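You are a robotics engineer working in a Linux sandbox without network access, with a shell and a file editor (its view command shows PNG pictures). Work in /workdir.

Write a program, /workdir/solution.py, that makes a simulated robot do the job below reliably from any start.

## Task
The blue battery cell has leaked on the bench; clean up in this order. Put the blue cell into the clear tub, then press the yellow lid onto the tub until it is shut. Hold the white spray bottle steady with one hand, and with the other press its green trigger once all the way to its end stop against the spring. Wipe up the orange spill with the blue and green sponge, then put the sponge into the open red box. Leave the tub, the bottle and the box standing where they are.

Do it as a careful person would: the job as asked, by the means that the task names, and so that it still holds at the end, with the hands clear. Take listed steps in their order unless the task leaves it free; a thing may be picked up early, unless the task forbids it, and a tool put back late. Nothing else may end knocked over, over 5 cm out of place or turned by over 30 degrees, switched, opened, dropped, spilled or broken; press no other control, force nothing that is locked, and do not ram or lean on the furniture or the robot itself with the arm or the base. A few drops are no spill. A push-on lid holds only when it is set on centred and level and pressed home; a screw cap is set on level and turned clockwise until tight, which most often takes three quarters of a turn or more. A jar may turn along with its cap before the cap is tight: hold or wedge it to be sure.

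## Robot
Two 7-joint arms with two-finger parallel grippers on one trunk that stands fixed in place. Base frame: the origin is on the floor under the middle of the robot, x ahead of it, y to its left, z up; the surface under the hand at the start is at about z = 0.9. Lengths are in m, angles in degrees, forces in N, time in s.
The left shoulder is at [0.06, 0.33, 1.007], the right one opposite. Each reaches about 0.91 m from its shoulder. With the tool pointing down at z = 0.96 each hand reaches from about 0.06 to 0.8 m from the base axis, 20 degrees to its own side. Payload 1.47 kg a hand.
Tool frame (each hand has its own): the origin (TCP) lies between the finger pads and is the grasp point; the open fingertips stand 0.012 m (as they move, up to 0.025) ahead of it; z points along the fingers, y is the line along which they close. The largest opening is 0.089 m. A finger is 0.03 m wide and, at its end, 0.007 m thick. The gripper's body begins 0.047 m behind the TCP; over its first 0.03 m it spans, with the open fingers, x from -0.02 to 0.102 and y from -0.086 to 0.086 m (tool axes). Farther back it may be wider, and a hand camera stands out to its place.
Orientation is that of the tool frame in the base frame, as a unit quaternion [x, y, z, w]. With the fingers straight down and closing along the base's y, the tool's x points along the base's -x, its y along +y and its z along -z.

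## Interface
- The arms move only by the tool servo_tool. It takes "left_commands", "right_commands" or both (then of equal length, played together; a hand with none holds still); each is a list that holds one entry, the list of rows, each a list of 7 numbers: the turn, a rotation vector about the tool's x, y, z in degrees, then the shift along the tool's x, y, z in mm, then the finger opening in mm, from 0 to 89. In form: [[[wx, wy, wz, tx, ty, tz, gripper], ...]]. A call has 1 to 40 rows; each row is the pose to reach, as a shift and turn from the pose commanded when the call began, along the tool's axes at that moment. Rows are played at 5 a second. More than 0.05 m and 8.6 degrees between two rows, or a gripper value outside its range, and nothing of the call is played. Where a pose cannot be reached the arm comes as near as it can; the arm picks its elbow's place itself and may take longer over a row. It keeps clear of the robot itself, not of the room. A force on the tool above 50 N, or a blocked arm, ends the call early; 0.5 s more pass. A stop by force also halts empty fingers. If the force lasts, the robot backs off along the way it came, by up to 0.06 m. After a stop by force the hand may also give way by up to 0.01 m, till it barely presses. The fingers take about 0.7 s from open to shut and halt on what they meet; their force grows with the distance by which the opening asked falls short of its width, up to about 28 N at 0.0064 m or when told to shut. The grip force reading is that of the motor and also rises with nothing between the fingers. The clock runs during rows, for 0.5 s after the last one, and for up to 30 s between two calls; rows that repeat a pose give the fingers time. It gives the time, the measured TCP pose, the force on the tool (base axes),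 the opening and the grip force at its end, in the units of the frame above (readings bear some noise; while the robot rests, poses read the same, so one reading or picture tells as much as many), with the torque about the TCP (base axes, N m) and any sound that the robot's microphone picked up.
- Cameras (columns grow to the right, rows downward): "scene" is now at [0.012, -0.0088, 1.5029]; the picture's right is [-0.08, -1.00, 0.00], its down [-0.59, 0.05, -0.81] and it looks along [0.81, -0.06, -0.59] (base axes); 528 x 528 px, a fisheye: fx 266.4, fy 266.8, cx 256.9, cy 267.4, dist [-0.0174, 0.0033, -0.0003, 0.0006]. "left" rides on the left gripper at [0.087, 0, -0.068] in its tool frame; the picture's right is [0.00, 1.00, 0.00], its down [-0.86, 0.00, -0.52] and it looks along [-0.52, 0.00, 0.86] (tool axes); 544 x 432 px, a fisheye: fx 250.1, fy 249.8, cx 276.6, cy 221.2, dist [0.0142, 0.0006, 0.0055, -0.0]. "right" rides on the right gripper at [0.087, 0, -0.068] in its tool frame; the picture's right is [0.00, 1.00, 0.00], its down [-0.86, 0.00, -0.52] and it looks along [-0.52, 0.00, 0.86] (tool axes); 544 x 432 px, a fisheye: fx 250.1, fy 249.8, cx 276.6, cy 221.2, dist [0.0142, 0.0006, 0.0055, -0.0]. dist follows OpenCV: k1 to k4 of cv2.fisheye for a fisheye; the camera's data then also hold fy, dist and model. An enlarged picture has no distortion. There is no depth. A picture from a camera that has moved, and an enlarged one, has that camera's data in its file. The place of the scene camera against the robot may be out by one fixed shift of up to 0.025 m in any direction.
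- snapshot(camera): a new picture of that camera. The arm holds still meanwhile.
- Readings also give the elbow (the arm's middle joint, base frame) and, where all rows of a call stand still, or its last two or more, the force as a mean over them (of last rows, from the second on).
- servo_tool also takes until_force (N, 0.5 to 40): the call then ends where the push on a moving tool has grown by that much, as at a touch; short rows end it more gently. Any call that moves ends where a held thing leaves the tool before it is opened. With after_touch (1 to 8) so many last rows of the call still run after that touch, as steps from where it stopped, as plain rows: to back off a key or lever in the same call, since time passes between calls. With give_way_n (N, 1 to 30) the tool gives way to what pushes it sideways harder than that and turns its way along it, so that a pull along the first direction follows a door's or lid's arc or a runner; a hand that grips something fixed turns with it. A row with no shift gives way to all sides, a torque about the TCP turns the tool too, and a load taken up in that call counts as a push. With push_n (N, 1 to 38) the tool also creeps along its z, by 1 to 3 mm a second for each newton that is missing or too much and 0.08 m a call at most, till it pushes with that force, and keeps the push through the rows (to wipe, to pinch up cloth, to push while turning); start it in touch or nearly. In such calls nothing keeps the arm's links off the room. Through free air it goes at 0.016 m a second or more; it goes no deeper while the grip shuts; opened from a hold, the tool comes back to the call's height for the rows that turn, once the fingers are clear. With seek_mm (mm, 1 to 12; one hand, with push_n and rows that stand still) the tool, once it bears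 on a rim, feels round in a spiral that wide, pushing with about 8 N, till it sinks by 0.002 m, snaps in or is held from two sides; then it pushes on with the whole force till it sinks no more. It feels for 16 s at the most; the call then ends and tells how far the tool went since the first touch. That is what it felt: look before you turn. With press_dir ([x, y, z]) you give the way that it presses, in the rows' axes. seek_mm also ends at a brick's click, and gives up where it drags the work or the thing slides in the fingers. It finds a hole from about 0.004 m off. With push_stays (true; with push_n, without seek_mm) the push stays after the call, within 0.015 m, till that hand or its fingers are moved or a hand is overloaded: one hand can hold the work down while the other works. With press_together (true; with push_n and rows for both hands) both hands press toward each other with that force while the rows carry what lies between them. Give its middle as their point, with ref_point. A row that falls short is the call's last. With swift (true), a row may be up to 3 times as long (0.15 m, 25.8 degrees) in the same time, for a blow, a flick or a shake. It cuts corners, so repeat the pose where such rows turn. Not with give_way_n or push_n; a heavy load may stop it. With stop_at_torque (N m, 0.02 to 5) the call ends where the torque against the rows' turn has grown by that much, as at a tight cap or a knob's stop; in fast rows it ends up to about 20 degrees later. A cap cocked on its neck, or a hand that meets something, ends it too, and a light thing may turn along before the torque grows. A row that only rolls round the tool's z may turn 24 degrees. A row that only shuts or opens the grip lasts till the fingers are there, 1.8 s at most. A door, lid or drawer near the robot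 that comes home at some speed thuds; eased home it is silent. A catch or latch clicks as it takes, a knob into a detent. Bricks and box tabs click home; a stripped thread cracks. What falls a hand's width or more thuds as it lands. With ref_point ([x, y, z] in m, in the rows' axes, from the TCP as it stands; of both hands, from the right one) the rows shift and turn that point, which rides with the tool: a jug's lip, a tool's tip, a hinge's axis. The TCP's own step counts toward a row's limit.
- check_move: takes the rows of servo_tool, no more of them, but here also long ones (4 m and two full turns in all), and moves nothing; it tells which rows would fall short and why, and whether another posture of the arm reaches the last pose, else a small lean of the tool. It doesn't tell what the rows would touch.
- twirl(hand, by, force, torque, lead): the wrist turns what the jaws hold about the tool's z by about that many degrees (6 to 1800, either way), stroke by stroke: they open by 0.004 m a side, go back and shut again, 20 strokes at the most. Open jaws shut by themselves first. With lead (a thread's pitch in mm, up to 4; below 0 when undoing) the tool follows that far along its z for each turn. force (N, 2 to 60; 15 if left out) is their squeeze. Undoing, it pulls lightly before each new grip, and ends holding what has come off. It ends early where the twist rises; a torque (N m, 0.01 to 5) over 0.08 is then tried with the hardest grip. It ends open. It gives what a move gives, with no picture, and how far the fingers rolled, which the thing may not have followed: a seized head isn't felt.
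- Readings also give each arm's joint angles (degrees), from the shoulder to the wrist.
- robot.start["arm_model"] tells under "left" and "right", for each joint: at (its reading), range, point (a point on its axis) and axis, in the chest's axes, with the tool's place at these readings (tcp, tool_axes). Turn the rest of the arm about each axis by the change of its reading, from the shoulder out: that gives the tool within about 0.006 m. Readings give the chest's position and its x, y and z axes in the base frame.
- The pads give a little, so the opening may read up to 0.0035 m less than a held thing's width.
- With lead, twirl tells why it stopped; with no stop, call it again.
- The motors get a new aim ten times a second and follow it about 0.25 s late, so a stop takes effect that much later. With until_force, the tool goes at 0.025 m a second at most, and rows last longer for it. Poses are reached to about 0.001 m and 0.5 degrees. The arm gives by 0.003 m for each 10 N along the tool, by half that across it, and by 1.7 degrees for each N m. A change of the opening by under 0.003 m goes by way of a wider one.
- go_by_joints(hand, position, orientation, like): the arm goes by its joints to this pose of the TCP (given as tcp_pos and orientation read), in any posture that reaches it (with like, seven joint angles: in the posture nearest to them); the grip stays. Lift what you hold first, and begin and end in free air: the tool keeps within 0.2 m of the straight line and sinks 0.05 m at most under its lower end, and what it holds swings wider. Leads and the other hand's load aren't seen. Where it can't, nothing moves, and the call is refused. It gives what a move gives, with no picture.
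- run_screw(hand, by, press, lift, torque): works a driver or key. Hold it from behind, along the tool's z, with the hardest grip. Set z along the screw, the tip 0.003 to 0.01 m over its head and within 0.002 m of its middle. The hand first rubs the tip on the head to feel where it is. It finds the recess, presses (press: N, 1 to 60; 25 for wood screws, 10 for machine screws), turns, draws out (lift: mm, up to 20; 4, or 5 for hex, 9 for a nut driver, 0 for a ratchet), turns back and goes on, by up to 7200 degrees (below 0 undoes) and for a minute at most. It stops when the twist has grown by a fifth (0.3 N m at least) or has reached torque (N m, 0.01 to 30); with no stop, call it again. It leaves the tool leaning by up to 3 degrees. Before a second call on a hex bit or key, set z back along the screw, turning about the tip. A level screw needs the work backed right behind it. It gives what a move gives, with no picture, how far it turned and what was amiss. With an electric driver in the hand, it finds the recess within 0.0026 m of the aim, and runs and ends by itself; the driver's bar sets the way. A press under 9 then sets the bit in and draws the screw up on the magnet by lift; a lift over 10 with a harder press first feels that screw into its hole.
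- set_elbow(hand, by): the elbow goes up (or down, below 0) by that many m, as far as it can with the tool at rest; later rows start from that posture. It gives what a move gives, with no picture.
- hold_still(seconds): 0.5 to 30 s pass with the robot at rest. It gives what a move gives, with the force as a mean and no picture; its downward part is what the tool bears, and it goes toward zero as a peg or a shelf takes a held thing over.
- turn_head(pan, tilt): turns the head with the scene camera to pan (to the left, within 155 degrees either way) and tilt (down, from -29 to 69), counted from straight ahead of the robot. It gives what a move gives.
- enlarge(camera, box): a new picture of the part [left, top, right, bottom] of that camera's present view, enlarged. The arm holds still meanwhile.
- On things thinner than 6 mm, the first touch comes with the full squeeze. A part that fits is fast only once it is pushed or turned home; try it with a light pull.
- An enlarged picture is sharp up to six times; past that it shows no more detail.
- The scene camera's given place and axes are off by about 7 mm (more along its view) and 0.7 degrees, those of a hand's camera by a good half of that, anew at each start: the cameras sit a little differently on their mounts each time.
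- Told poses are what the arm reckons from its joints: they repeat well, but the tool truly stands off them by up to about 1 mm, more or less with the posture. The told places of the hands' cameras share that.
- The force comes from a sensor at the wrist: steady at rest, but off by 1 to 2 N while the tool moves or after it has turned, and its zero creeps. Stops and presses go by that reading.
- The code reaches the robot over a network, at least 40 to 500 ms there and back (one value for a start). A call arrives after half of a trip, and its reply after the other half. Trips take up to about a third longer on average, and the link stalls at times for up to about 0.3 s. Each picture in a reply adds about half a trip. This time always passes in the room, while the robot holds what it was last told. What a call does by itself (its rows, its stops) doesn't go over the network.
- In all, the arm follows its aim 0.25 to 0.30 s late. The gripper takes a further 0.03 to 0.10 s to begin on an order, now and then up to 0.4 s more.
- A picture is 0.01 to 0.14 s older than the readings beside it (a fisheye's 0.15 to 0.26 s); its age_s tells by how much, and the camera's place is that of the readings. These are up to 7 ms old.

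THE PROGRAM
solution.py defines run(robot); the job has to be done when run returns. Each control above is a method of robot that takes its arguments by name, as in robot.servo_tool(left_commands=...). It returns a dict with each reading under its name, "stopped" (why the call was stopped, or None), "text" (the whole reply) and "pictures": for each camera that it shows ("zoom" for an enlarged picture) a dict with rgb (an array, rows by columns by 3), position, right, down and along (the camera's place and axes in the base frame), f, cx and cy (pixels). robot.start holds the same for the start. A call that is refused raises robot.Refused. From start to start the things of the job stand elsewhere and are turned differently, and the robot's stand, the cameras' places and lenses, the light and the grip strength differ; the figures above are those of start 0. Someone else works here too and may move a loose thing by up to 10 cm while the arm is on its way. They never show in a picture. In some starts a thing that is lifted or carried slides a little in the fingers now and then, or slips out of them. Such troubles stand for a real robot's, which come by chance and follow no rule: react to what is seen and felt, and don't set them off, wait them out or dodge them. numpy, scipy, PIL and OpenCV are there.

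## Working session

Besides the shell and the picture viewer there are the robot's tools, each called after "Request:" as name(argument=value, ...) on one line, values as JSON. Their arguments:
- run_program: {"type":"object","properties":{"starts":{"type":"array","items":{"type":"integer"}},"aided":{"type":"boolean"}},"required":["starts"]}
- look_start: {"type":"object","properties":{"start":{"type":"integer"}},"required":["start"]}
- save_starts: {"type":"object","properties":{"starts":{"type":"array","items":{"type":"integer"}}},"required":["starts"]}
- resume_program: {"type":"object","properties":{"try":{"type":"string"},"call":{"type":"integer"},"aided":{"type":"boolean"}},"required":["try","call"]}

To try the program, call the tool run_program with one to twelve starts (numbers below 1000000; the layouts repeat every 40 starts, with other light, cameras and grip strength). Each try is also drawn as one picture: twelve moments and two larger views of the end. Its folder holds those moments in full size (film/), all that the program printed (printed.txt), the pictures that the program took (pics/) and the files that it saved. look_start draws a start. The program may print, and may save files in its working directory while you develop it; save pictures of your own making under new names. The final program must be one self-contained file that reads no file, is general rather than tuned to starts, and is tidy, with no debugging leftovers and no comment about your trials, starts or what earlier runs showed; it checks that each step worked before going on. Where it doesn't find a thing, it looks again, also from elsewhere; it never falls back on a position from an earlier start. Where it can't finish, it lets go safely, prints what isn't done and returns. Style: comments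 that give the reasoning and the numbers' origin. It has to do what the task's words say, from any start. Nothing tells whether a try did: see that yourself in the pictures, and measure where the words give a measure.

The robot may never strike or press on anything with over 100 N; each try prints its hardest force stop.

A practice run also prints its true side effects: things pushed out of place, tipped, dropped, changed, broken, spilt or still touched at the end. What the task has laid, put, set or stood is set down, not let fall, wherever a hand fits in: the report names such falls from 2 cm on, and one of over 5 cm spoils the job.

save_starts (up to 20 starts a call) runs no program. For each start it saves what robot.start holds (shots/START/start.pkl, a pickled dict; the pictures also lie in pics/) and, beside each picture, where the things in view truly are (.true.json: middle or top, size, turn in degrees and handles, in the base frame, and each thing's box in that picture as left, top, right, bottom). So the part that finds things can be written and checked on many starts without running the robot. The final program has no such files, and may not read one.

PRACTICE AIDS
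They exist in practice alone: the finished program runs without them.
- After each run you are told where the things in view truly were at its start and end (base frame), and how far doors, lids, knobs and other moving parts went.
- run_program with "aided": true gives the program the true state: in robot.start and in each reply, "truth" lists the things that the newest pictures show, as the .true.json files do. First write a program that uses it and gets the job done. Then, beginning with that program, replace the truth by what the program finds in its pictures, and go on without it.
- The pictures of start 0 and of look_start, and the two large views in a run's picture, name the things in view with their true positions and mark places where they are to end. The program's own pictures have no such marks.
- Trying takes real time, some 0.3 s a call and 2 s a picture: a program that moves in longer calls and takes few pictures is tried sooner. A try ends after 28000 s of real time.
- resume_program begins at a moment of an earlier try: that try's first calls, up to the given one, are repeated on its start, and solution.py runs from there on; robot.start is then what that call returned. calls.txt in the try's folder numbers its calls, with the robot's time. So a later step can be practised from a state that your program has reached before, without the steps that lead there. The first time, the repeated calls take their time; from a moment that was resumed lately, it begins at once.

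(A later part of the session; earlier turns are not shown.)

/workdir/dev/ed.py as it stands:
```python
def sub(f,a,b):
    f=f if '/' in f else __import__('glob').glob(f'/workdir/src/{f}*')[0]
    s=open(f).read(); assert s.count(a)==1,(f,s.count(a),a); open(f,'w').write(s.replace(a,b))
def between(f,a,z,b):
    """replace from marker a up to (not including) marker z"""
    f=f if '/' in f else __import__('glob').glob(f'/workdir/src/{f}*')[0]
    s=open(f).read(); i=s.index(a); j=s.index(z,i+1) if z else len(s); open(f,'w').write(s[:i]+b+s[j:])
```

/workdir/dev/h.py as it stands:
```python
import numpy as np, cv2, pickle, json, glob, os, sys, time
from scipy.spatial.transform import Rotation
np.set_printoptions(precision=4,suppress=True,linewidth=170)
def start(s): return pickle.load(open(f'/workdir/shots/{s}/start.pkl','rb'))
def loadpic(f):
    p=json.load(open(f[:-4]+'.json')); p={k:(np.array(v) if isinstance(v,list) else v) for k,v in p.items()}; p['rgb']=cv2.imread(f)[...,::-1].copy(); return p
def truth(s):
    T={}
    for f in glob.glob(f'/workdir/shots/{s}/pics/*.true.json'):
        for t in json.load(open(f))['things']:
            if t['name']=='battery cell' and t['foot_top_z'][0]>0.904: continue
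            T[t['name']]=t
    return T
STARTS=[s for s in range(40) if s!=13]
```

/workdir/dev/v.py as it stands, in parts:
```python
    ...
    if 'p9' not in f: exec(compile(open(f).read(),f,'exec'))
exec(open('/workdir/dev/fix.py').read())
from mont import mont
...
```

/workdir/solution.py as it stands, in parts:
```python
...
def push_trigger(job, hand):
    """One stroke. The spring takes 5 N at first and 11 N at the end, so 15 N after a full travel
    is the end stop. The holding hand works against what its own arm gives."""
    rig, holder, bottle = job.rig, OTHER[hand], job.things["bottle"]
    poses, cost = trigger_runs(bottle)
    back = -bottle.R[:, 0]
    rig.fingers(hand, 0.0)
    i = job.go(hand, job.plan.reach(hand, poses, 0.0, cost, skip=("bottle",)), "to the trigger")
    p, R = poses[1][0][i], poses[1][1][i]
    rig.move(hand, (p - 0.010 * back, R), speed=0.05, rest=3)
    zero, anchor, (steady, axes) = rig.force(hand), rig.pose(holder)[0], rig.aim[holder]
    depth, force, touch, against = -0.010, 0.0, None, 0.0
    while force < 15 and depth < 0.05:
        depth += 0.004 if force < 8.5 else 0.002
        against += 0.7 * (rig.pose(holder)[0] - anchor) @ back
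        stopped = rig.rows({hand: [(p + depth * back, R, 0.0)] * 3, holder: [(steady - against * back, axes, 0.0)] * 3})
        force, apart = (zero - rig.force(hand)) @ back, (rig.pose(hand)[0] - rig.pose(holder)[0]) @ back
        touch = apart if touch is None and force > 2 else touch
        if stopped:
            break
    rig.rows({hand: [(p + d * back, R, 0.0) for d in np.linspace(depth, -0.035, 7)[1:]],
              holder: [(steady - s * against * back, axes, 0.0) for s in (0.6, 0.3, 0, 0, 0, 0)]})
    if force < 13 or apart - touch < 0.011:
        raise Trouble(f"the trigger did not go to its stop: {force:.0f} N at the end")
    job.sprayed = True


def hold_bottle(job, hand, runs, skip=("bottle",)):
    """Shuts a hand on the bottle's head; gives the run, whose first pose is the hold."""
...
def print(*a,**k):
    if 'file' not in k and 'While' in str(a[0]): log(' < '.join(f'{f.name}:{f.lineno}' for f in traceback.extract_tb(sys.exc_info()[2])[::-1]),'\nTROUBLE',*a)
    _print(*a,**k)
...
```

```bash
cd /workdir; cat src/p40_things.py src/p45_bench.py src/p50_view.py src/p52_find.py src/p54_tub.py
```

```text
# ---------------------------------------------------------------- the things

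BENCH = 0.9                 # height of the bench top, as given with the task
LID_RADIUS, LID_HEIGHT = 0.053, 0.0095
TUB_RADIUS, TUB_HEIGHT = 0.049, 0.082
SHUT_HEIGHT = 0.086         # the lid's top when it is home
SPONGE_HALF = np.array([0.048, 0.033, 0.016])
FLOOR = 0.003               # thickness of the tub's and the box's floor
BOX_HINGE = np.array([0.0, 0.053, 0.062]), turn(0, 75)      # its lid stands open by 105 degrees

# Coloured parts of each thing in its own axes, measured on the things. The cell and the sponge,
# which may come to lie another way up, count from their middle, the others from their foot.
# The bottle counts from under its neck, with x toward the trigger.
PARTS = {
    "cell": [("blue", drum(0.009, 0.032))] + [("metal", drum(0.009, (z - 0.0003, z + 0.0003))) for z in (-0.0323, 0.0323)],
    "tub": [("clear", drum(TUB_RADIUS, (0, TUB_HEIGHT), wall=0.003))],
    "lid": [("yellow", drum(LID_RADIUS, (0, LID_HEIGHT)))],
    "sponge": [("blue", block(0.047, 0.032, (-0.016, 0.007), 0.008)), ("green", block(0.047, 0.032, (0.007, 0.016), 0.008))],
    "box": [("red", block(0.075, 0.050, (0, 0.060), wall=0.003)),
            ("red", block(0.077, (0, 0.104), (-0.004, 0)).moved(*BOX_HINGE)),
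            ("metal", block(0.040, (0.050, 0.100), (-0.030, -0.004)).moved(*BOX_HINGE))],
    "bottle": [("label", block(0.051, 0.029, (0, 0.115), 0.024)), ("white", block(0.041, 0.026, (0.115, 0.145), 0.022)),
               ("white", block(0.027, 0.020, (0.145, 0.170), 0.019)), ("white", drum(0.014, (0.170, 0.208))),
               ("green", drum(0.016, (0.208, 0.228))), ("green", drum(0.0105, (0.228, 0.240))),
               ("white", block((-0.041, 0.046), 0.012, (0.240, 0.271))), ("white", block((-0.041, -0.02), 0.012, (0.228, 0.240))),
               ("green", block((0.046, 0.060), 0.008, (0.251, 0.268))), ("green", block((0.037, 0.046), 0.007, (0.197, 0.245)))],
}


def balls(xs, ys, zs, radius):
    return np.column_stack([*grid(xs, ys, zs), np.full(len(xs) * len(ys) * len(zs), radius)])


def ring(radius, z=0.0, count=72):
    return radius * heading(np.arange(count) * 360 / count) + z * UP


# Spheres that fill the things. A squeezed sponge spreads at its ends, so its corners get 2 mm more.
FILLING = {
    "bottle": np.vstack([balls([-0.022, 0.022], [0], [0.03, 0.07, 0.11], 0.03), balls([0], [0], [0.145], 0.03),
                         balls([0], [0], [0.185, 0.215], 0.016), balls([-0.026, 0, 0.026, 0.045], [0], [0.255], 0.016)]),
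    "cell": balls([0], [0], np.linspace(-0.024, 0.024, 4), 0.0095),
    "lid": np.column_stack([np.vstack([ring(0.048, 0.005, 24), ring(0.025, 0.005, 8)]), np.full(32, 0.005)]),
    "sponge": np.vstack([balls([-0.032, 0, 0.032], [-0.017, 0.017], [0], 0.016),
                         balls([-0.043, 0.043], [-0.028, 0, 0.028], [-0.011, 0.011], 0.005)]),
}


class Thing:
    """A thing of the job at a place, with its axes."""

    def __init__(self, name, p, R):
        self.name, self.p, self.R = name, np.asarray(p, float), R
        self.views = []      # the close looks that it was placed by

    def parts(self):
        return [(colour, solid.moved(self.p, self.R)) for colour, solid in PARTS[self.name]]

    def solids(self):
        return [solid for _, solid in self.parts()]

    def filling(self, spare=0.0):
        return placed(FILLING[self.name], self.p, self.R) + (0, 0, 0, spare)

    def middle(self):
        return self.p + {"bottle": 0.22, "tub": TUB_HEIGHT, "box": 0.06}.get(self.name, 0.0) * UP

    def turned(self, yaw):
        """The thing's axes after turns about the vertical."""
        return turn(2, yaw) @ self.R


class Bench:
    """The bench top: a rectangle with its middle, its axes and its half sides."""

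    def __init__(self, middle, yaw, half):
        self.p, self.R, self.half = at_height(middle, BENCH), turn(2, yaw), np.asarray(half, float)

    def inside(self, P):
        """How far points lie within the nearest edge."""
        return (self.half - np.abs((P - self.p) @ self.R)[..., :2]).min(-1)

    def edge_spots(self, inset, p):
        """Spots along all edges, that far inside and every 4 cm from those nearest to p, and the
        azimuth that leads inward from each."""
        spots, inward = [], []
        for axis, side in ((0, -1), (0, 1), (1, -1), (1, 1)):
            out, length = side * self.R[:, axis], self.half[1 - axis] - 0.08
            for t in np.arange(((p - self.p) @ self.R[:, 1 - axis] + length) % 0.04 - length, length, 0.04):
                spots.append(self.p + (self.half[axis] - inset) * out + t * self.R[:, 1 - axis])
                inward.append(azimuth(-out))
        return np.array(spots), np.array(inward)

    def outward(self, p):
        """The way to the edge that is nearest to p."""
        local = ((p - self.p) @ self.R)[:2]
        axis = (self.half - np.abs(local)).argmin()
        return np.sign(local[axis]) * self.R[:, axis]

    def solids(self):
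        """The top, 4 cm thick, and the frame and drawers under it, which stand 2 cm back."""
        x, y = self.half
        return [solid.moved(self.p, self.R) for solid in (block(x, y, (-0.04, 0)), block(x - 0.02, y, (-BENCH, -0.04)))]

# ---------------------------------------------------------------- pictures

# Hue, its tolerance (degrees) and half the saturation of each colour, with the bench made grey.
# The tolerances shut out the lime cells in the tray and the teal of the analyser.
COLOURS = {"red": (2, 13, 0.35), "orange": (28, 10, 0.24), "yellow": (52, 13, 0.25),
           "green": (128, 26, 0.20), "blue": (218, 12, 0.24)}


def sight_spheres(opening):
    """Spheres that cover all that a hand hides; its camera is left out."""
    spheres = hand_spheres(opening)[:-2]
    return np.vstack([spheres, spheres[:20] * (0, 1, 1, 1)]) + (0, 0, 0, 0.006)


class View:
    """A hand camera's picture: where points show in it, and its layers. These are the brightness,
    how much each pixel has of each colour, and "free", which is 0 where the picture tells nothing."""

    def __init__(self, picture, tool_pose, mount):
        self.tool = tool_pose
        self.p = np.array(picture["position"]) + tool_pose[1] @ mount
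        self.R = np.column_stack([picture["right"], picture["down"], picture["along"]])
        self.focal, self.centre = np.array([picture["f"], picture["fy"]]), np.array([picture["cx"], picture["cy"]])
        self.bulge = [*picture["dist"][::-1], 1.0]
        # Most of what a camera sees here is grey, so the median tint is the camera's own.
        rgb = picture["rgb"].astype(np.float32)
        plain = rgb[(rgb.min(-1) > 50) & (rgb.max(-1) < 250)]
        rgb /= (np.median(plain / plain.mean(-1, keepdims=True), 0) * np.percentile(plain.mean(-1), 60)).astype(np.float32)
        hue, saturation, value = cv2.split(cv2.cvtColor(rgb, cv2.COLOR_RGB2HSV))
        # The hue of black is noise, and that of overexposed white is the tint's opposite.
        saturation *= np.clip(value / 0.3, 0, 1) * np.clip((250 - picture["rgb"].min(-1).astype(np.float32)) / 40, 0, 1)
        self.layers = {name: np.clip((wide - np.abs(wrap(hue - middle))) / 5 + 0.5, 0, 1) * np.clip(1.5 * saturation / half - 1, 0, 1)
                       for name, (middle, wide, half) in COLOURS.items()}
        # Under a strong light the lid's top burns out to white, and only its rim stays yellow.
        within, brush = np.zeros(hue.shape, np.uint8), np.ones((5, 5))
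        for rim in cv2.findContours(cv2.dilate((self.layers["yellow"] > 0.5).astype(np.uint8), brush), cv2.RETR_EXTERNAL, cv2.CHAIN_APPROX_SIMPLE)[0]:
            cv2.fillConvexPoly(within, cv2.convexHull(rim), 1)
        self.layers["yellow"][(cv2.erode(within, brush) > 0) & (picture["rgb"][..., :2].min(-1) > 240)] = 1
        grey = rgb.mean(-1)
        slope = np.hypot(*np.gradient(blur(grey, 1)))      # an edge is what stands out from the grain
        self.layers.update(grey=grey, tint=saturation, edge=slope ** 2 / (slope ** 2 + 4 * np.median(slope[value > 0.5]) ** 2))
        self.layers["free"] = np.ones_like(grey)

    def without(self, *spheres):
        """This view less what the spheres hide, and less the lens's rim beyond 60 degrees."""
        spheres, (rows, columns) = np.vstack([NO_LOAD, *spheres]), self.layers["free"].shape
        rays = self.rays(np.dstack(np.meshgrid(np.arange(1.5, columns, 4), np.arange(1.5, rows, 4))))
        toward = spheres[:, :3] - self.p
        blocked = rays @ toward.T > np.sqrt(np.maximum((toward ** 2).sum(-1) - spheres[:, 3] ** 2, 0))
        free = ~blocked.any(-1) & (rays @ self.R[:, 2] > 0.5)
        view = copy.copy(self)
        view.layers = dict(self.layers, free=np.minimum(self.layers["free"], cv2.resize(free.astype(np.float32), (columns, rows))))
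        return view

    def project(self, P):
        d = (P - self.p) @ self.R
        aside = np.hypot(d[..., 0], d[..., 1]) + 1e-9
        angle = np.arctan2(aside, d[..., 2])
        return self.centre + self.focal * d[..., :2] * (angle * np.polyval(self.bulge, angle ** 2) / aside)[..., None]

    def rays(self, pixels):
        xy = (pixels - self.centre) / self.focal
        angle = bent = np.linalg.norm(xy, axis=-1, keepdims=True) + 1e-9
        for _ in range(4):
            angle = bent / np.polyval(self.bulge, angle ** 2)
        return np.concatenate([xy * np.sin(angle) / bent, np.cos(angle)], -1) @ self.R.T

    def sample(self, P, *names):
        """Layers at a sheet of points, (rows, columns, 3); 0 beyond the picture."""
        where = self.project(P).astype(np.float32)
        return [cv2.remap(self.layers[name], where, None, cv2.INTER_LINEAR) for name in names]

    def blobs(self, colour):
        """Downward lines of sight to the largest patches of a colour."""
        _, _, stats, centres = cv2.connectedComponentsWithStats((self.layers[colour] * self.layers["free"] > 0.5).astype(np.uint8))
        order = 1 + np.argsort(-stats[1:, cv2.CC_STAT_AREA])[:25]
        rays = self.rays(centres[order[stats[order, cv2.CC_STAT_AREA] > 10]])
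        return rays[rays[:, 2] < -0.1]


def sheet(middle, half, step):
    """A level square of points, x along its rows' index and y along its columns'."""
    ticks = np.arange(-round(half / step), round(half / step) + 1) * step
    return middle + np.dstack([*np.meshgrid(ticks, ticks, indexing="ij"), np.zeros((len(ticks),) * 2)])


def blur(image, sigma):
    return cv2.GaussianBlur(image, (0, 0), sigma)


def climb(score, start, steps):
    """The best point near the start, by grids of seven points a side with these steps."""
    best = np.array(start, float)
    for step in steps:
        near = best + np.column_stack(grid(*[np.arange(-3, 4)] * len(best))) * step
        best = near[score(near).argmax()]
    return best


# Edges that outline an open finger for its camera, in mm of tool axes: both ends and the way outward.
FINGER_EDGES = [((14.5, 47, 11), (14.5, 52, 11), (0, 0, 1)), ((14.5, 52.5, 9), (14.5, 52.5, -3), (0, 1, 0)),
                ((11, 44.5, 10), (-11, 44.5, 10), (0, -1, 0)), ((-14, 44.5, 7), (-14, 44.5, -17), (0, -1, 0))]


def mount_error(views):
    """How far a hand's camera truly stands from its given place, in tool axes: the shift that puts
    the outline of the open fingers where its views show it. The brightest of all views has the
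    black fingers against a bright ground."""
    p, R = views[0].tool
    views[0].layers["bright"] = blur(np.minimum(np.max([view.layers["grey"] for view in views], 0), 0.9), 1)
    edges = [(np.linspace(a, b, 6) * (1, side, 1), np.tile(out, (6, 1)) * (1, side, 1)) for a, b, out in FINGER_EDGES for side in (1, -1)]
    points, out = (np.vstack(column) / 1000 for column in zip(*edges))

    def contrast(shifts):
        outside, inside = (views[0].sample(p + (points + side * out - shifts[:, None]) @ R.T, "bright")[0] for side in (1, -1))
        return (outside - inside).mean(1)

    return climb(contrast, np.zeros(3), (0.003, 0.001, 0.0005, 0.0002))

# ---------------------------------------------------------------- finding the coloured things

PATCH = 112                         # side of the small pictures in which things are fitted
ON_BENCH = [0, 1, 5]                # what may vary, of the shifts along x, y, z and the turns about them


def coloured(thing):
    """The middle of the thing's coloured parts and the radius that they fill."""
    points = np.vstack([solid.outline() for colour, solid in thing.parts() if colour in COLOURS])
    middle = (points.min(0) + points.max(0)) / 2
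    return middle, np.linalg.norm(points - middle, axis=1).max()


class Patch:
    """The surroundings of a thing in one view, as a pinhole camera aimed at it would show them."""

    def __init__(self, view, thing):
        middle, radius = coloured(thing)
        self.p, ahead = view.p, unit(middle - view.p)
        right = unit(np.cross(view.R[:, 1], ahead))
        self.R = np.column_stack([right, np.cross(ahead, right), ahead])
        spread = np.tan(np.arcsin(min(0.85, (1.15 * radius + 0.02) / np.linalg.norm(middle - view.p))))
        self.focal = PATCH / 2 / spread
        self.detail = view.focal[0] / self.focal      # true pixels per pixel of the patch
        ticks = (np.arange(PATCH) - PATCH / 2) / self.focal
        self.colours = sorted({colour for colour, _ in PARTS[thing.name] if colour in COLOURS})
        self.free, red, *layers = view.sample(view.p + np.dstack([*np.meshgrid(ticks, ticks), np.ones((PATCH, PATCH))]) @ self.R.T,
                                              "free", "red", *self.colours)
        if thing.name != "box":      # its open lid may hide the thing
            self.free *= 1 - cv2.dilate(red, np.ones((3, 3)))
        self.seen = np.array(layers) * self.free

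    def paint(self, parts):
        """What the layers would be, given the parts' colours, solids and outlines; far parts are painted first."""
        canvas = np.zeros((2 * PATCH, 2 * PATCH), np.uint8)
        for colour, _, outline in sorted(parts, key=lambda part: -part[1].distance(self.p)):
            d = (outline - self.p) @ self.R
            corners = 2 * (d[:, :2] / np.maximum(d[:, 2:], 0.02) * self.focal + PATCH / 2) + 0.5
            cv2.fillConvexPoly(canvas, cv2.convexHull((16 * corners).round().astype(np.int32)),
                               self.colours.index(colour) + 1 if colour in self.colours else 0, shift=4)
        return self.free * [cv2.resize((canvas == i + 1).astype(np.float32), (PATCH, PATCH)) for i in range(len(self.colours))]


def painted(thing, patches):
    parts = [(colour, solid, solid.outline()) for colour, solid in thing.parts()]
    return [patch.paint(parts) for patch in patches]


def patches_of(thing, views):
    """Patches of the views that have the thing within their 62 degrees, or nearly."""
    return [Patch(view, thing) for view in views if unit(thing.middle() - view.p) @ view.R[:, 2] > 0.4]


def match(thing, views):
    """How well the thing, so placed, agrees with the views, from 0 to 1: the overlap of its colours
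    with those seen in and closely round it. A thing that hardly shows gets little."""
    patches = patches_of(thing, views)
    both = either = 0.0
    for patch, drawn in zip(patches, painted(thing, patches)):
        near = blur(drawn.max(0), 3) > 0.05
        both += patch.detail * np.minimum(drawn, patch.seen).sum()
        either += patch.detail * (np.maximum(drawn, patch.seen) * near).sum()
    return both / (either + 20 * len(views) ** 0.5)


def fit(thing, views, freedom, blurs=(5, 3, 2, 1, 1), axes=np.eye(3)):
    """Moves the thing, within its freedom along and about the axes, till it looks as in the views:
    Gauss-Newton steps on ever less blurred pictures. What the views leave open stays as it was."""
    patches = [patch for patch in patches_of(thing, views) if patch.free.any()]
    size = coloured(thing)[1]

    def moved(by):
        step = np.zeros(6)
        step[freedom] = by
        return Thing(thing.name, thing.p + axes @ step[:3], Rotation.from_rotvec(axes @ step[3:] / size).as_matrix() @ thing.R)

    for sigma in blurs if patches else ():
        nudge = 0.012 * size * (1 + sigma)
        drawn = painted(thing, patches)
        nudged = [(painted(moved(by), patches), painted(moved(-by), patches)) for by in nudge / 2 * np.eye(len(freedom))]
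        normal, pull = 20 / size ** 2 * np.eye(len(freedom)), 0.0
        for i, patch in enumerate(patches):
            for c, seen in enumerate(patch.seen):
                slopes = np.array([blur(more[i][c] - less[i][c], sigma).ravel() for more, less in nudged]) / nudge
                miss = blur(seen - drawn[i][c], sigma).ravel()
                normal, pull = normal + patch.detail * slopes @ slopes.T, pull + patch.detail * slopes @ miss
        thing = moved(np.clip(np.linalg.solve(normal, pull), -0.3 * size, 0.3 * size))
    return thing


def resting(name):
    """The ways a thing can lie: the height of its origin over the bench, its axes, and how likely
    that way is. The first is the usual one."""
    def turns(R, period):
        return turn(2, np.arange(0, period, 30)) @ R

    ways = {"lid": [(0, [np.eye(3)]), (SHUT_HEIGHT - LID_HEIGHT, [np.eye(3)])],
            "cell": [(0.0325, [np.eye(3)]), (0.009, turns(turn(1, 90), 180))],
            "sponge": [(0.016, turns(np.eye(3), 180)), (0.016, turns(turn(0, 180), 180)),
                       (0.033, turns(turn(0, 90), 360)), (0.048, turns(turn(1, 90), 360))]}
    return [(z, R, 0.9 if i else 1.0) for i, (z, axes) in enumerate(ways.get(name, [(0, turns(np.eye(3), 360))])) for R in axes]


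def freedom_of(thing):
    return [0, 1] if thing.name == "lid" or thing.name == "cell" and standing(thing) else ON_BENCH


def search(name, views, prior):
    """Tries the thing, lying in every way, with each of its parts on each patch of that part's
    colour. prior(places) tells how likely places are. Gives the best fit and its match."""
    colours, centres = zip(*[(colour, solid.centre) for colour, solid in PARTS[name] if colour in COLOURS])
    z, axes, usual = (np.array(column) for column in zip(*resting(name)))
    offsets = np.array(centres) @ np.swapaxes(axes, 1, 2)
    guesses = {}
    for view in views:
        for colour in set(colours):
            way, part = (index.astype(int) for index in grid(range(len(z)), np.nonzero(np.array(colours) == colour)[0]))
            for ray in view.blobs(colour):
                places = view.p + ray * ((BENCH + z[way] + offsets[way, part, 2] - view.p[2]) / ray[2])[:, None] - offsets[way, part]
                weight = prior(places) * usual[way]
                # A quick vote first: in how many views do the parts' middles fall on their colours?
                votes = weight * sum(other.sample((places + offsets[way, k])[None], colours[k])[0][0]
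                                     for k in range(len(colours)) for other in views)
                for i in np.argsort(-votes)[:16]:
                    if votes[i] > 0:
                        guesses.setdefault((*(places[i] / 0.012).round(), way[i]), (Thing(name, places[i], axes[way[i]]), weight[i]))
    for keep, blurs in ((8, (7, 5, 3)), (3, (5, 3, 2, 1, 1)), (1, ())):
        likely = sorted(guesses.values(), key=lambda guess: -match(guess[0], views) * guess[1])[:keep]
        guesses = {i: (fit(thing, views, freedom_of(thing), blurs), weight) for i, (thing, weight) in enumerate(likely)}
    return (guesses[0][0], match(guesses[0][0], views)) if guesses else (None, 0.0)

# ---------------------------------------------------------------- finding the tub

# The tub has no colour of its own, but three level circles show: radius, height, and weight.
# They are its rim, its label's upper edge and its foot.
TUB_CIRCLES = [(0.048, TUB_HEIGHT, 1.0), (0.047, 0.070, 0.3), (0.0428, 0.003, 1.0)]


def unrest(views, places, step):
    """The spread of the brightness within a tub's breadth of each place, as a share of its mean."""
    total, shown = 0.0, 0.05
    for view in views:
        grey, free = view.sample(places, "grey", "free")
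        area, mean, square = (cv2.blur(free * grey ** power, (int(0.1 / step),) * 2) for power in range(3))
        total, shown = total + area * np.sqrt(np.abs(square * area - mean ** 2)) / (mean + 0.05 * area + 1e-3), shown + area
    return total / shown


def find_tub(views, middle, half, step, prior):
    """The place within a square where edges run best along the tub's circles, and the share of
    the circles that they cover. Doubled angles make an edge count whichever side is brighter.
    The tub is faint, so strong contrasts speak against a place, and one that is burnt out tells nothing."""
    places = sheet(at_height(middle, BENCH), half + 0.055, step)
    offsets = sheet(np.zeros(3), 0.055, step)
    twice = 2 * np.radians(azimuth(offsets))
    score, shown = 0.0, 0.0
    for radius, z, weight in TUB_CIRCLES:
        band = np.exp(-0.5 * ((np.linalg.norm(offsets, axis=-1) - radius) / (0.0005 + 0.7 * step)) ** 2)
        cosine = sine = seen = 0.0
        for view in views:
            grey, edge, free, tint = view.sample(places + z * UP, "grey", "edge", "free", "tint")
            slopes = np.gradient(blur(grey, max(0.8, 0.001 / step)))
            angle, edge = 2 * np.arctan2(slopes[1], slopes[0]), edge * free * (blur(tint, 0.002 / step) < 0.15)
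            cosine, sine = cosine + edge * np.cos(angle), sine + edge * np.sin(angle)
            seen += np.where(grey < 0.98 * view.layers["grey"].max(), free, edge)
        band *= weight / band.sum()
        score += cv2.filter2D(cosine, -1, band * np.cos(twice)) + cv2.filter2D(sine, -1, band * np.sin(twice))
        shown += cv2.filter2D(seen, -1, band)
    score /= np.maximum(shown, 0.6 * len(views) * sum(weight for *_, weight in TUB_CIRCLES))
    score -= 0.7 * unrest(views, places + TUB_HEIGHT / 2 * UP, step)
    best = np.unravel_index(np.where(np.abs(places - middle)[..., :2].max(-1) <= half, (score + 0.1) * prior(places), -1).argmax(), score.shape)
    return Thing("tub", places[best], np.eye(3)), float(score[best])
```

```bash
sleep 420; cat /tmp/mock_a.txt /tmp/mock_b.txt | cut -c1-330
```

```text
21 85 dragr[ 0.65 -0.13] dragr[ 0.53 -0.07] dragr[ 0.35 -0.13] dragr[ 0.17 -0.17] pr 466 carry[0.67 0.19] carry[0.73 0.19] 389 170 r>a30 z1.12 200 sink -2 rest 36 beyond -9 null 47 rows 1310  120s
6 106 Vr[ 0.56 -0.02] pr 178 carry[ 0.34 -0.42] carry[ 0.22 -0.63] 451 156 r>a55 z1.13 l>a30 z1.19 213 sink -2 rest 36 beyond -9 null 40 rows 1104  93s
8 76 Vl[0.42 0.26] pl 206 187 dragr[ 0.66 -0.07] 319 l>a55 z1.10 168 sink 1 rest 36 beyond -15 null 61 rows 956 {'short:wipe'} 95s
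1 71 Vl[0.31 0.54] pl 200 174 205 r>a90 z1.14 133 sink 10 rest 51 beyond 0 null 25 rows 783  80s
0 77 dragr[ 0.7  -0.14] dragr[ 0.52 -0.02] dragr[ 0.34 -0.08] dragr[ 0.22 -0.08] pr 485 carry[ 0.76 -0.  ] carry[0.82 0.27] 540 dragl[0.7  0.13] 240 r>a30 z1.12 120 sink -3 rest 36 beyond -9 null 53 rows 1462  108s
7 90 Vl[0.03 0.56] pl 220 161 142 r>a90 z1.02 147 sink 14 rest 36 beyond -2 null 33 rows 760  90s
31 77 Vl[0.42 0.54] pl 209 190 dragr[0.71 0.  ] 306 l>a90 z1.06 153 sink 15 rest 36 beyond 1 null 26 rows 935  92s
5 70 Vl[0.31 0.54] pl 213 146 250 r>a90 z1.06 132 sink 10 rest 51 beyond 2 null 22 rows 811  77s
25 67 Vl[0.31 0.52] pl 234 159 160 r>a90 z1.03 l>a55 z1.04 235 sink 3 rest 51 beyond -7 null 30 rows 855  69s
```

```bash
cat /tmp/mock_a.txt /tmp/mock_b.txt | cut -c1-260 | grep -E '^(17|36|10) '; pgrep -af mock.py; cd /workdir; diff -rq src /tmp/src029; grep -n 'except Trouble' src/*.py
```

```text
17 73 Vl[0.36 0.54] pl 216 229 161 r>a90 z1.02 171 sink 17 rest 36 beyond 6 null 38 rows 850  79s
36 82 Vl[0.31 0.52] pl 222 229 184 r>a90 z1.03 l>a55 z1.04 285 sink 10 rest 51 beyond -5 null 44 rows 1002  71s
10 73 Vl[0.21 0.5 ] pl 213 132 186 r>a90 z1.06 129 sink 16 rest 36 beyond -3 null 33 rows 733  90s
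Files src/p10_geom.py and /tmp/src029/p10_geom.py differ
Files src/p20_world.py and /tmp/src029/p20_world.py differ
src/p90_main.py:46:        except Trouble as trouble:
```

```bash
cd /workdir; cat > /tmp/e.py <<'E'
import sys; sys.path.insert(0,'/workdir/dev')
from ed import *
sub('p74','''    job.sprayed = True

''','''    job.sprayed = True
    print(f"The trigger went {1000 * (apart - touch):.0f} mm, to its stop at {force:.0f} N.")

''')
sub('p90','''        except Trouble as trouble:
''','''        except (Trouble, ValueError, IndexError) as trouble:      # a poor picture may leave nothing to reckon with
''')
E
python /tmp/e.py; cat dev/ub.sh; sh dev/ub.sh; python -c "import ast;ast.parse(open('solution.py').read())"; cp -r src /tmp/src030; free -m | head -2
```

```text
cd /workdir; cat src/p*.py dev/fix.py dev/log.py $1 > solution.py; python3 -c "import ast;ast.parse(open('/workdir/solution.py').read())"
               total        used        free      shared  buff/cache   available
Mem:            3984         324        3705          13         157        3660
```

Request:
run_program(starts=[61,40,46,47,48,41,50], aided=false)

```text
start 61: the program ran to its end; ended at 709 s after 374 calls; force stops 0; side effects: none; picture: runs/030_start61/film.png
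truly, at the start (base frame, m): battery cell middle [0.637, -0.054, 0.932], turned 99.0 degrees; sample tub middle [0.815, -0.433, 0.941], turned 54.0 degrees; spray bottle middle [0.733, 0.191, 1.035], turned 178.0 degrees; cleaning sponge middle [0.599, 0.1, 0.916]; reject box middle [0.294, 0.036, 0.93], turned -29.0 degrees; reject box lid middle [0.328, 0.097, 1.015], turned to 105.0 degrees (shut 0.0, open 105.0); contact arm middle [0.474, 0.2, 1.075], turned to 108.0 degrees (shut 0.0, open 108.0); battery cell middle [0.361, -0.243, 0.94], turned 167.0 degrees; battery cell middle [0.361, -0.263, 0.94], turned 157.0 degrees; battery cell middle [0.379, -0.233, 0.94], turned -57.0 degrees; battery cell middle [0.379, -0.253, 0.94], turned -74.0 degrees; battery cell middle [0.361, -0.284, 0.94], turned 94.0 degrees; battery cell middle [0.379, -0.274, 0.94], turned 43.0 degrees; battery cell middle [0.361, -0.304, 0.94], turned 157.0 degrees; battery cell middle [0.379, -0.294, 0.94], turned 47.0 degrees; battery cell middle [0.379, -0.315, 0.94], turned -38.0 degrees
truly, at the end (base frame, m): sample tub middle [0.808, -0.423, 0.941], turned 50.0 degrees; spray bottle middle [0.733, 0.192, 1.035], turned 178.0 degrees; cleaning sponge middle [0.303, 0.036, 0.936]; reject box middle [0.294, 0.036, 0.93], turned -29.0 degrees; emergency stop middle [0.295, -0.52, 0.99], slid to 0.0 (shut 0.0, open 0.008); cell analyser plug middle [0.214, 0.39, 0.96], turned 90.0 degrees; station selector middle [0.3, -0.62, 0.971], turned to 45.0 degrees (shut -45.0, open 45.0); lift down button middle [0.373, -0.585, 0.965], slid to -0.0 (shut 0.0, open 0.004); main switch middle [0.3, -0.715, 0.971], turned to 45.0 degrees (shut -45.0, open 45.0); lift up button middle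 [0.373, -0.655, 0.965], slid to -0.0 (shut 0.0, open 0.004); battery cell middle [0.361, -0.386, 0.94], turned 59.0 degrees; battery cell middle [0.361, -0.366, 0.94], turned -51.0 degrees
truly, parts that move: reject box lid turns from 0 (shut) to 105 (open) degrees: 105 at the start, 105 to 105 on the way, 105 at the end; contact arm turns from 0 (shut) to 108 (open) degrees: 108 at the start, 108 to 108 on the way, 108 at the end; emergency stop slides from 0 (shut) to 8 (open) mm: 0 at the start, 0 to 0 on the way, 0 at the end; spray bottle trigger turns from 0 (shut) to 20 (open) degrees: -0 at the start, -0 to 20 on the way, -0 at the end; analyser power switch turns from 9 (shut) to -9 (open) degrees: 9 at the start, 9 to 9 on the way, 9 at the end; mode dial turns from -55 (shut) to 55 (open) degrees: -0 at the start, -0 to -0 on the way, -0 at the end; start button slides from 0 (shut) to 4 (open) mm: -0 at the start, -0 to -0 on the way, -0 at the end; air valve turns from 90 (shut) to 0 (open) degrees: 0 at the start, 0 to 0 on the way, 0 at the end
The trigger went 15 mm, to its stop at 17 N.
All done.

start 40: the program ran to its end; ended at 898 s after 424 calls; force stops 0; side effects: none; picture: runs/030_start40/film.png
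truly, at the start (base frame, m): battery cell middle [0.779, 0.027, 0.932], turned -69.0 degrees; sample tub middle [0.669, -0.295, 0.941], turned 65.0 degrees; spray bottle middle [0.821, 0.27, 1.035], turned -99.0 degrees; cleaning sponge middle [0.704, 0.212, 0.916]; reject box middle [0.345, 0.112, 0.93], turned -113.0 degrees; reject box lid middle [0.409, 0.084, 1.015], turned to 105.0 degrees (shut 0.0, open 105.0); contact arm middle [0.524, 0.25, 1.075], turned to 108.0 degrees (shut 0.0, open 108.0); battery cell middle [0.411, -0.193, 0.94], turned 167.0 degrees; battery cell middle [0.411, -0.214, 0.94], turned 157.0 degrees; battery cell middle [0.411, -0.234, 0.94], turned 94.0 degrees; battery cell middle [0.429, -0.203, 0.94], turned -74.0 degrees; battery cell middle [0.411, -0.255, 0.94], turned 157.0 degrees; battery cell middle [0.429, -0.183, 0.94], turned -57.0 degrees; battery cell middle [0.429, -0.224, 0.94], turned 43.0 degrees; battery cell middle [0.429, -0.244, 0.94], turned 47.0 degrees; battery cell middle [0.411, -0.275, 0.94], turned -73.0 degrees
truly, at the end (base frame, m): sample tub middle [0.669, -0.306, 0.941], turned 66.0 degrees; spray bottle middle [0.824, 0.269, 1.035], turned -102.0 degrees; spray bottle trigger middle [0.832, 0.305, 1.125], turned to -0.0 degrees (shut 0.0, open 20.0); cleaning sponge middle [0.345, 0.099, 0.936]; reject box middle [0.345, 0.112, 0.93], turned -113.0 degrees; emergency stop middle [0.345, -0.47, 0.99], slid to 0.0 (shut 0.0, open 0.008); cell analyser plug middle [0.264, 0.44, 0.96], turned 90.0 degrees; station selector middle [0.35, -0.57, 0.971], turned to 45.0 degrees (shut -45.0, open 45.0); main switch middle [0.35, -0.665, 0.971], turned to 45.0 degrees (shut -45.0, open 45.0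); lift down button middle [0.423, -0.535, 0.965], slid to -0.0 (shut 0.0, open 0.004)
truly, parts that move: reject box lid turns from 0 (shut) to 105 (open) degrees: 105 at the start, 105 to 105 on the way, 105 at the end; contact arm turns from 0 (shut) to 108 (open) degrees: 108 at the start, 108 to 108 on the way, 108 at the end; emergency stop slides from 0 (shut) to 8 (open) mm: 0 at the start, 0 to 0 on the way, 0 at the end; mode dial turns from -55 (shut) to 55 (open) degrees: -0 at the start, -0 to -0 on the way, -0 at the end; analyser power switch turns from 9 (shut) to -9 (open) degrees: 9 at the start, 9 to 9 on the way, 9 at the end; spray bottle trigger turns from 0 (shut) to 20 (open) degrees: -0 at the start, -0 to 20 on the way, -0 at the end; start button slides from 0 (shut) to 4 (open) mm: -0 at the start, -0 to -0 on the way, -0 at the end; station selector turns from -45 (shut) to 45 (open) degrees: 45 at the start, 45 to 45 on the way, 45 at the end
The trigger went 14 mm, to its stop at 17 N.
All done.

start 46: the program ran to its end; ended at 1249 s after 760 calls; force stops 0; side effects: pad was laid on the spill, not wiped over it; picture: runs/030_start46/film.png
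truly, at the start (base frame, m): battery cell middle [0.245, -0.347, 0.932], turned -35.0 degrees; sample tub middle [0.74, -0.201, 0.941], turned 72.0 degrees; spray bottle middle [0.224, -0.632, 1.035], turned 118.0 degrees; spray bottle trigger middle [0.241, -0.665, 1.125], turned to -0.0 degrees (shut 0.0, open 20.0); cleaning sponge middle [0.668, -0.517, 0.916]; reject box middle [0.595, -0.424, 0.93], turned -138.0 degrees; contact arm middle [0.513, -0.725, 1.075], turned to 108.0 degrees (shut 0.0, open 108.0); reject box lid middle [0.643, -0.476, 1.015], turned to 105.0 degrees (shut 0.0, open 105.0); mode dial middle [0.407, -0.739, 0.962], turned to -0.0 degrees (shut -55.0, open 55.0); cell analyser middle [0.435, -0.746, 0.961], turned -135.0 degrees; start button middle [0.352, -0.78, 0.955], slid to -0.0 (shut 0.0, open 0.004); tub lid middle [0.58, -0.155, 0.905], turned -135.0 degrees; analyser power switch middle [0.388, -0.816, 0.956], turned to 9.0 degrees (shut 9.0, open -9.0)
truly, at the end (base frame, m): sample tub middle [0.735, -0.192, 0.941], turned 72.0 degrees; spray bottle middle [0.22, -0.627, 1.035], turned 115.0 degrees; spray bottle trigger middle [0.236, -0.66, 1.125], turned to -0.0 degrees (shut 0.0, open 20.0); cleaning sponge middle [0.668, -0.517, 0.916]; reject box middle [0.595, -0.424, 0.93], turned -138.0 degrees
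truly, parts that move: spray bottle trigger turns from 0 (shut) to 20 (open) degrees: -0 at the start, -0 to -0 on the way, -0 at the end; contact arm turns from 0 (shut) to 108 (open) degrees: 108 at the start, 108 to 108 on the way, 108 at the end; reject box lid turns from 0 (shut) to 105 (open) degrees: 105 at the start, 105 to 105 on the way, 105 at the end; mode dial turns from -55 (shut) to 55 (open) degrees: -0 at the start, -0 to -0 on the way, -0 at the end; start button slides from 0 (shut) to 4 (open) mm: -0 at the start, -0 to -0 on the way, -0 at the end; analyser power switch turns from 9 (shut) to -9 (open) degrees: 9 at the start, 9 to 9 on the way, 9 at the end; sprung contact pin slides from 0 (shut) to 3 (open) mm: -0 at the start, -0 to -0 on the way, -0 at the end; upper bench drawer slides from 0 (shut) to 290 (open) mm: 0 at the start, 0 to 0 on the way, 0 at the end
While trying to spray once: the bottle is not where it was
While trying to spray once: the bottle is not where it was
While trying to spray once: the bottle is not where it was
While trying to spray once: stopped (right hand): the arm was blocked (forearm on something outside); the commanded pose is now the measured one
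While trying to spray once: the bottle is not where it was
While trying to spray once: stopped in row 5 (right hand): the arm was blocked (forearm on something outside); the commanded pose is now the measured one
While trying to spray once: the bottle is not where it was
While trying to spray once: the bottle is not where it was
While trying to spray once: the bottle is not where it was
While trying to spray once: the bottle is not where it was
Not done: spray once; wipe up the spill; put the sponge into the box

start 47: the program ran to its end; ended at 691 s after 342 calls; force stops 0; side effects: none; picture: runs/030_start47/film.png
truly, at the start (base frame, m): battery cell middle [0.271, 0.394, 0.932], turned -21.0 degrees; sample tub middle [0.25, 0.868, 0.941], turned -36.0 degrees; spray bottle middle [0.657, 0.296, 1.035], turned 60.0 degrees; spray bottle trigger middle [0.639, 0.264, 1.125], turned to -0.0 degrees (shut 0.0, open 20.0); cleaning sponge middle [0.349, 0.368, 0.916]; reject box middle [0.534, 0.581, 0.93], turned 116.0 degrees; reject box lid middle [0.471, 0.55, 1.015], turned to 105.0 degrees (shut 0.0, open 105.0)
truly, at the end (base frame, m): sample tub middle [0.229, 0.866, 0.941], turned -38.0 degrees; spray bottle middle [0.655, 0.297, 1.035], turned 62.0 degrees; spray bottle trigger middle [0.638, 0.265, 1.125], turned to -0.0 degrees (shut 0.0, open 20.0); cleaning sponge middle [0.527, 0.574, 0.936]; reject box middle [0.534, 0.581, 0.93], turned 116.0 degrees; reject box lid middle [0.471, 0.55, 1.015], turned to 105.0 degrees (shut 0.0, open 105.0)
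truly, parts that move: spray bottle trigger turns from 0 (shut) to 20 (open) degrees: -0 at the start, -0 to 20 on the way, -0 at the end; reject box lid turns from 0 (shut) to 105 (open) degrees: 105 at the start, 105 to 105 on the way, 105 at the end; sprung contact pin slides from 0 (shut) to 3 (open) mm: -0 at the start, -0 to -0 on the way, -0 at the end; contact arm turns from 0 (shut) to 108 (open) degrees: 108 at the start, 108 to 108 on the way, 108 at the end; mode dial turns from -55 (shut) to 55 (open) degrees: -0 at the start, -0 to -0 on the way, -0 at the end; start button slides from 0 (shut) to 4 (open) mm: -0 at the start, -0 to -0 on the way, -0 at the end; upper bench drawer slides from 0 (shut) to 290 (open) mm: 0 at the start, 0 to 0 on the way, 0 at the end; lower bench drawer slides from 0 (shut) to 290 (open) mm: 0 at the start, 0 to 0 on the way, 0 at the end
The trigger went 14 mm, to its stop at 16 N.
All done.

start 48: the program ran to its end; ended at 3352 s after 1850 calls; force stops 0; side effects: none; picture: runs/030_start48/film.png
truly, at the start (base frame, m): battery cell middle [0.445, 0.086, 0.932], turned -87.0 degrees; sample tub middle [0.613, 0.464, 0.941], turned 158.0 degrees; spray bottle middle [0.448, -0.14, 1.035], turned 37.0 degrees; spray bottle trigger middle [0.419, -0.162, 1.125], turned to -0.0 degrees (shut 0.0, open 20.0); cleaning sponge middle [0.745, 0.007, 0.916]; reject box middle [0.642, 0.136, 0.93], turned 168.0 degrees; reject box lid middle [0.628, 0.067, 1.015], turned to 105.0 degrees (shut 0.0, open 105.0); tub lid middle [0.52, 0.3, 0.905], turned -90.0 degrees
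truly, at the end (base frame, m): sample tub middle [0.608, 0.469, 0.941], turned 158.0 degrees; spray bottle middle [0.449, -0.14, 1.035], turned 35.0 degrees; spray bottle trigger middle [0.419, -0.161, 1.125], turned to -0.0 degrees (shut 0.0, open 20.0); cleaning sponge middle [0.502, 0.046, 0.916]; reject box middle [0.694, 0.144, 0.93], turned 162.0 degrees
truly, parts that move: spray bottle trigger turns from 0 (shut) to 20 (open) degrees: -0 at the start, -0 to 20 on the way, -0 at the end; reject box lid turns from 0 (shut) to 105 (open) degrees: 105 at the start, 105 to 105 on the way, 105 at the end; contact arm turns from 0 (shut) to 108 (open) degrees: 108 at the start, 108 to 108 on the way, 108 at the end; mode dial turns from -55 (shut) to 55 (open) degrees: -0 at the start, -0 to -0 on the way, -0 at the end; start button slides from 0 (shut) to 4 (open) mm: -0 at the start, -0 to -0 on the way, -0 at the end; analyser power switch turns from 9 (shut) to -9 (open) degrees: 9 at the start, 9 to 9 on the way, 9 at the end; bench scale tare button slides from 0 (shut) to 2 (open) mm: -0 at the start, -0 to -0 on the way, -0 at the end; upper bench drawer slides from 0 (shut) to 290 (open) mm: 0 at the start, 0 to 0 on the way, 0 at the end
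The trigger went 13 mm, to its stop at 15 N.
While trying to wipe up the spill: some of the spill is left
While trying to wipe up the spill: some of the spill is left
While trying to wipe up the spill: some of the spill is left
While trying to wipe up the spill: some of the spill is left
While trying to wipe up the spill: some of the spill is left
While trying to wipe up the spill: some of the spill is left
While trying to wipe up the spill: some of the spill is left
While trying to wipe up the spill: some of the spill is left
While trying to wipe up the spill: some of the spill is left
While trying to wipe up the spill: some of the spill is left
Not done: wipe up the spill; put the sponge into the box

start 41: the program ran to its end; ended at 643 s after 266 calls; force stops 0; side effects: none; picture: runs/030_start41/film.png
truly, at the start (base frame, m): battery cell middle [0.43, 0.075, 0.932], turned 102.0 degrees; sample tub middle [0.614, 0.265, 0.941], turned -109.0 degrees; spray bottle middle [0.485, -0.258, 1.035], turned -28.0 degrees; spray bottle trigger middle [0.452, -0.241, 1.125], turned to -0.0 degrees (shut 0.0, open 20.0); cleaning sponge middle [0.555, -0.15, 0.916]; reject box middle [0.793, 0.108, 0.93], turned 81.0 degrees; contact arm middle [0.776, -0.15, 1.075], turned to 108.0 degrees (shut 0.0, open 108.0); tub lid middle [0.42, 0.3, 0.905], turned -90.0 degrees; reject box lid middle [0.724, 0.118, 1.015], turned to 105.0 degrees (shut 0.0, open 105.0); mode dial middle [0.71, -0.235, 0.962], turned to -0.0 degrees (shut -55.0, open 55.0)
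truly, at the end (base frame, m): sample tub middle [0.611, 0.271, 0.941], turned -108.0 degrees; spray bottle middle [0.484, -0.26, 1.035], turned -29.0 degrees; spray bottle trigger middle [0.452, -0.242, 1.125], turned to -0.0 degrees (shut 0.0, open 20.0); cleaning sponge middle [0.803, 0.085, 0.936]; reject box middle [0.793, 0.108, 0.93], turned 81.0 degrees
truly, parts that move: spray bottle trigger turns from 0 (shut) to 20 (open) degrees: -0 at the start, -0 to 20 on the way, -0 at the end; contact arm turns from 0 (shut) to 108 (open) degrees: 108 at the start, 108 to 108 on the way, 108 at the end; reject box lid turns from 0 (shut) to 105 (open) degrees: 105 at the start, 105 to 105 on the way, 105 at the end; mode dial turns from -55 (shut) to 55 (open) degrees: -0 at the start, -0 to -0 on the way, -0 at the end; start button slides from 0 (shut) to 4 (open) mm: -0 at the start, -0 to -0 on the way, -0 at the end; analyser power switch turns from 9 (shut) to -9 (open) degrees: 9 at the start, 9 to 9 on the way, 9 at the end; upper bench drawer slides from 0 (shut) to 290 (open) mm: 0 at the start, 0 to 0 on the way, 0 at the end; lower bench drawer slides from 0 (shut) to 290 (open) mm: 0 at the start, 0 to 0 on the way, 0 at the end
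The trigger went 14 mm, to its stop at 17 N.
All done.

start 50: the program ran to its end; ended at 669 s after 294 calls; force stops 0; side effects: none; picture: runs/030_start50/film.png
truly, at the start (base frame, m): battery cell middle [0.283, 0.093, 0.932], turned -169.0 degrees; sample tub middle [0.497, 0.123, 0.941], turned -118.0 degrees; spray bottle middle [0.263, -0.001, 1.035], turned -154.0 degrees; spray bottle trigger middle [0.296, 0.015, 1.125], turned to -0.0 degrees (shut 0.0, open 20.0); cleaning sponge middle [0.391, -0.215, 0.916]; reject box middle [0.775, 0.094, 0.93], turned -98.0 degrees; tub lid middle [0.32, 0.3, 0.905], turned -90.0 degrees; contact arm middle [0.676, -0.15, 1.075], turned to 108.0 degrees (shut 0.0, open 108.0)
truly, at the end (base frame, m): sample tub middle [0.504, 0.13, 0.941], turned -121.0 degrees; spray bottle middle [0.264, 0.0, 1.035], turned -156.0 degrees; cleaning sponge middle [0.778, 0.115, 0.936]; reject box middle [0.775, 0.094, 0.93], turned -98.0 degrees
truly, parts that move: spray bottle trigger turns from 0 (shut) to 20 (open) degrees: -0 at the start, -0 to 20 on the way, -0 at the end; contact arm turns from 0 (shut) to 108 (open) degrees: 108 at the start, 108 to 108 on the way, 108 at the end; mode dial turns from -55 (shut) to 55 (open) degrees: -0 at the start, -0 to -0 on the way, -0 at the end; start button slides from 0 (shut) to 4 (open) mm: -0 at the start, -0 to -0 on the way, -0 at the end; analyser power switch turns from 9 (shut) to -9 (open) degrees: 9 at the start, 9 to 9 on the way, 9 at the end; bench scale tare button slides from 0 (shut) to 2 (open) mm: -0 at the start, -0 to -0 on the way, -0 at the end; reject box lid turns from 0 (shut) to 105 (open) degrees: 105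 at the start, 105 to 105 on the way, 105 at the end; upper bench drawer slides from 0 (shut) to 290 (open) mm: 0 at the start, 0 to 0 on the way, 0 at the end
The trigger went 13 mm, to its stop at 19 N.
All done.
```

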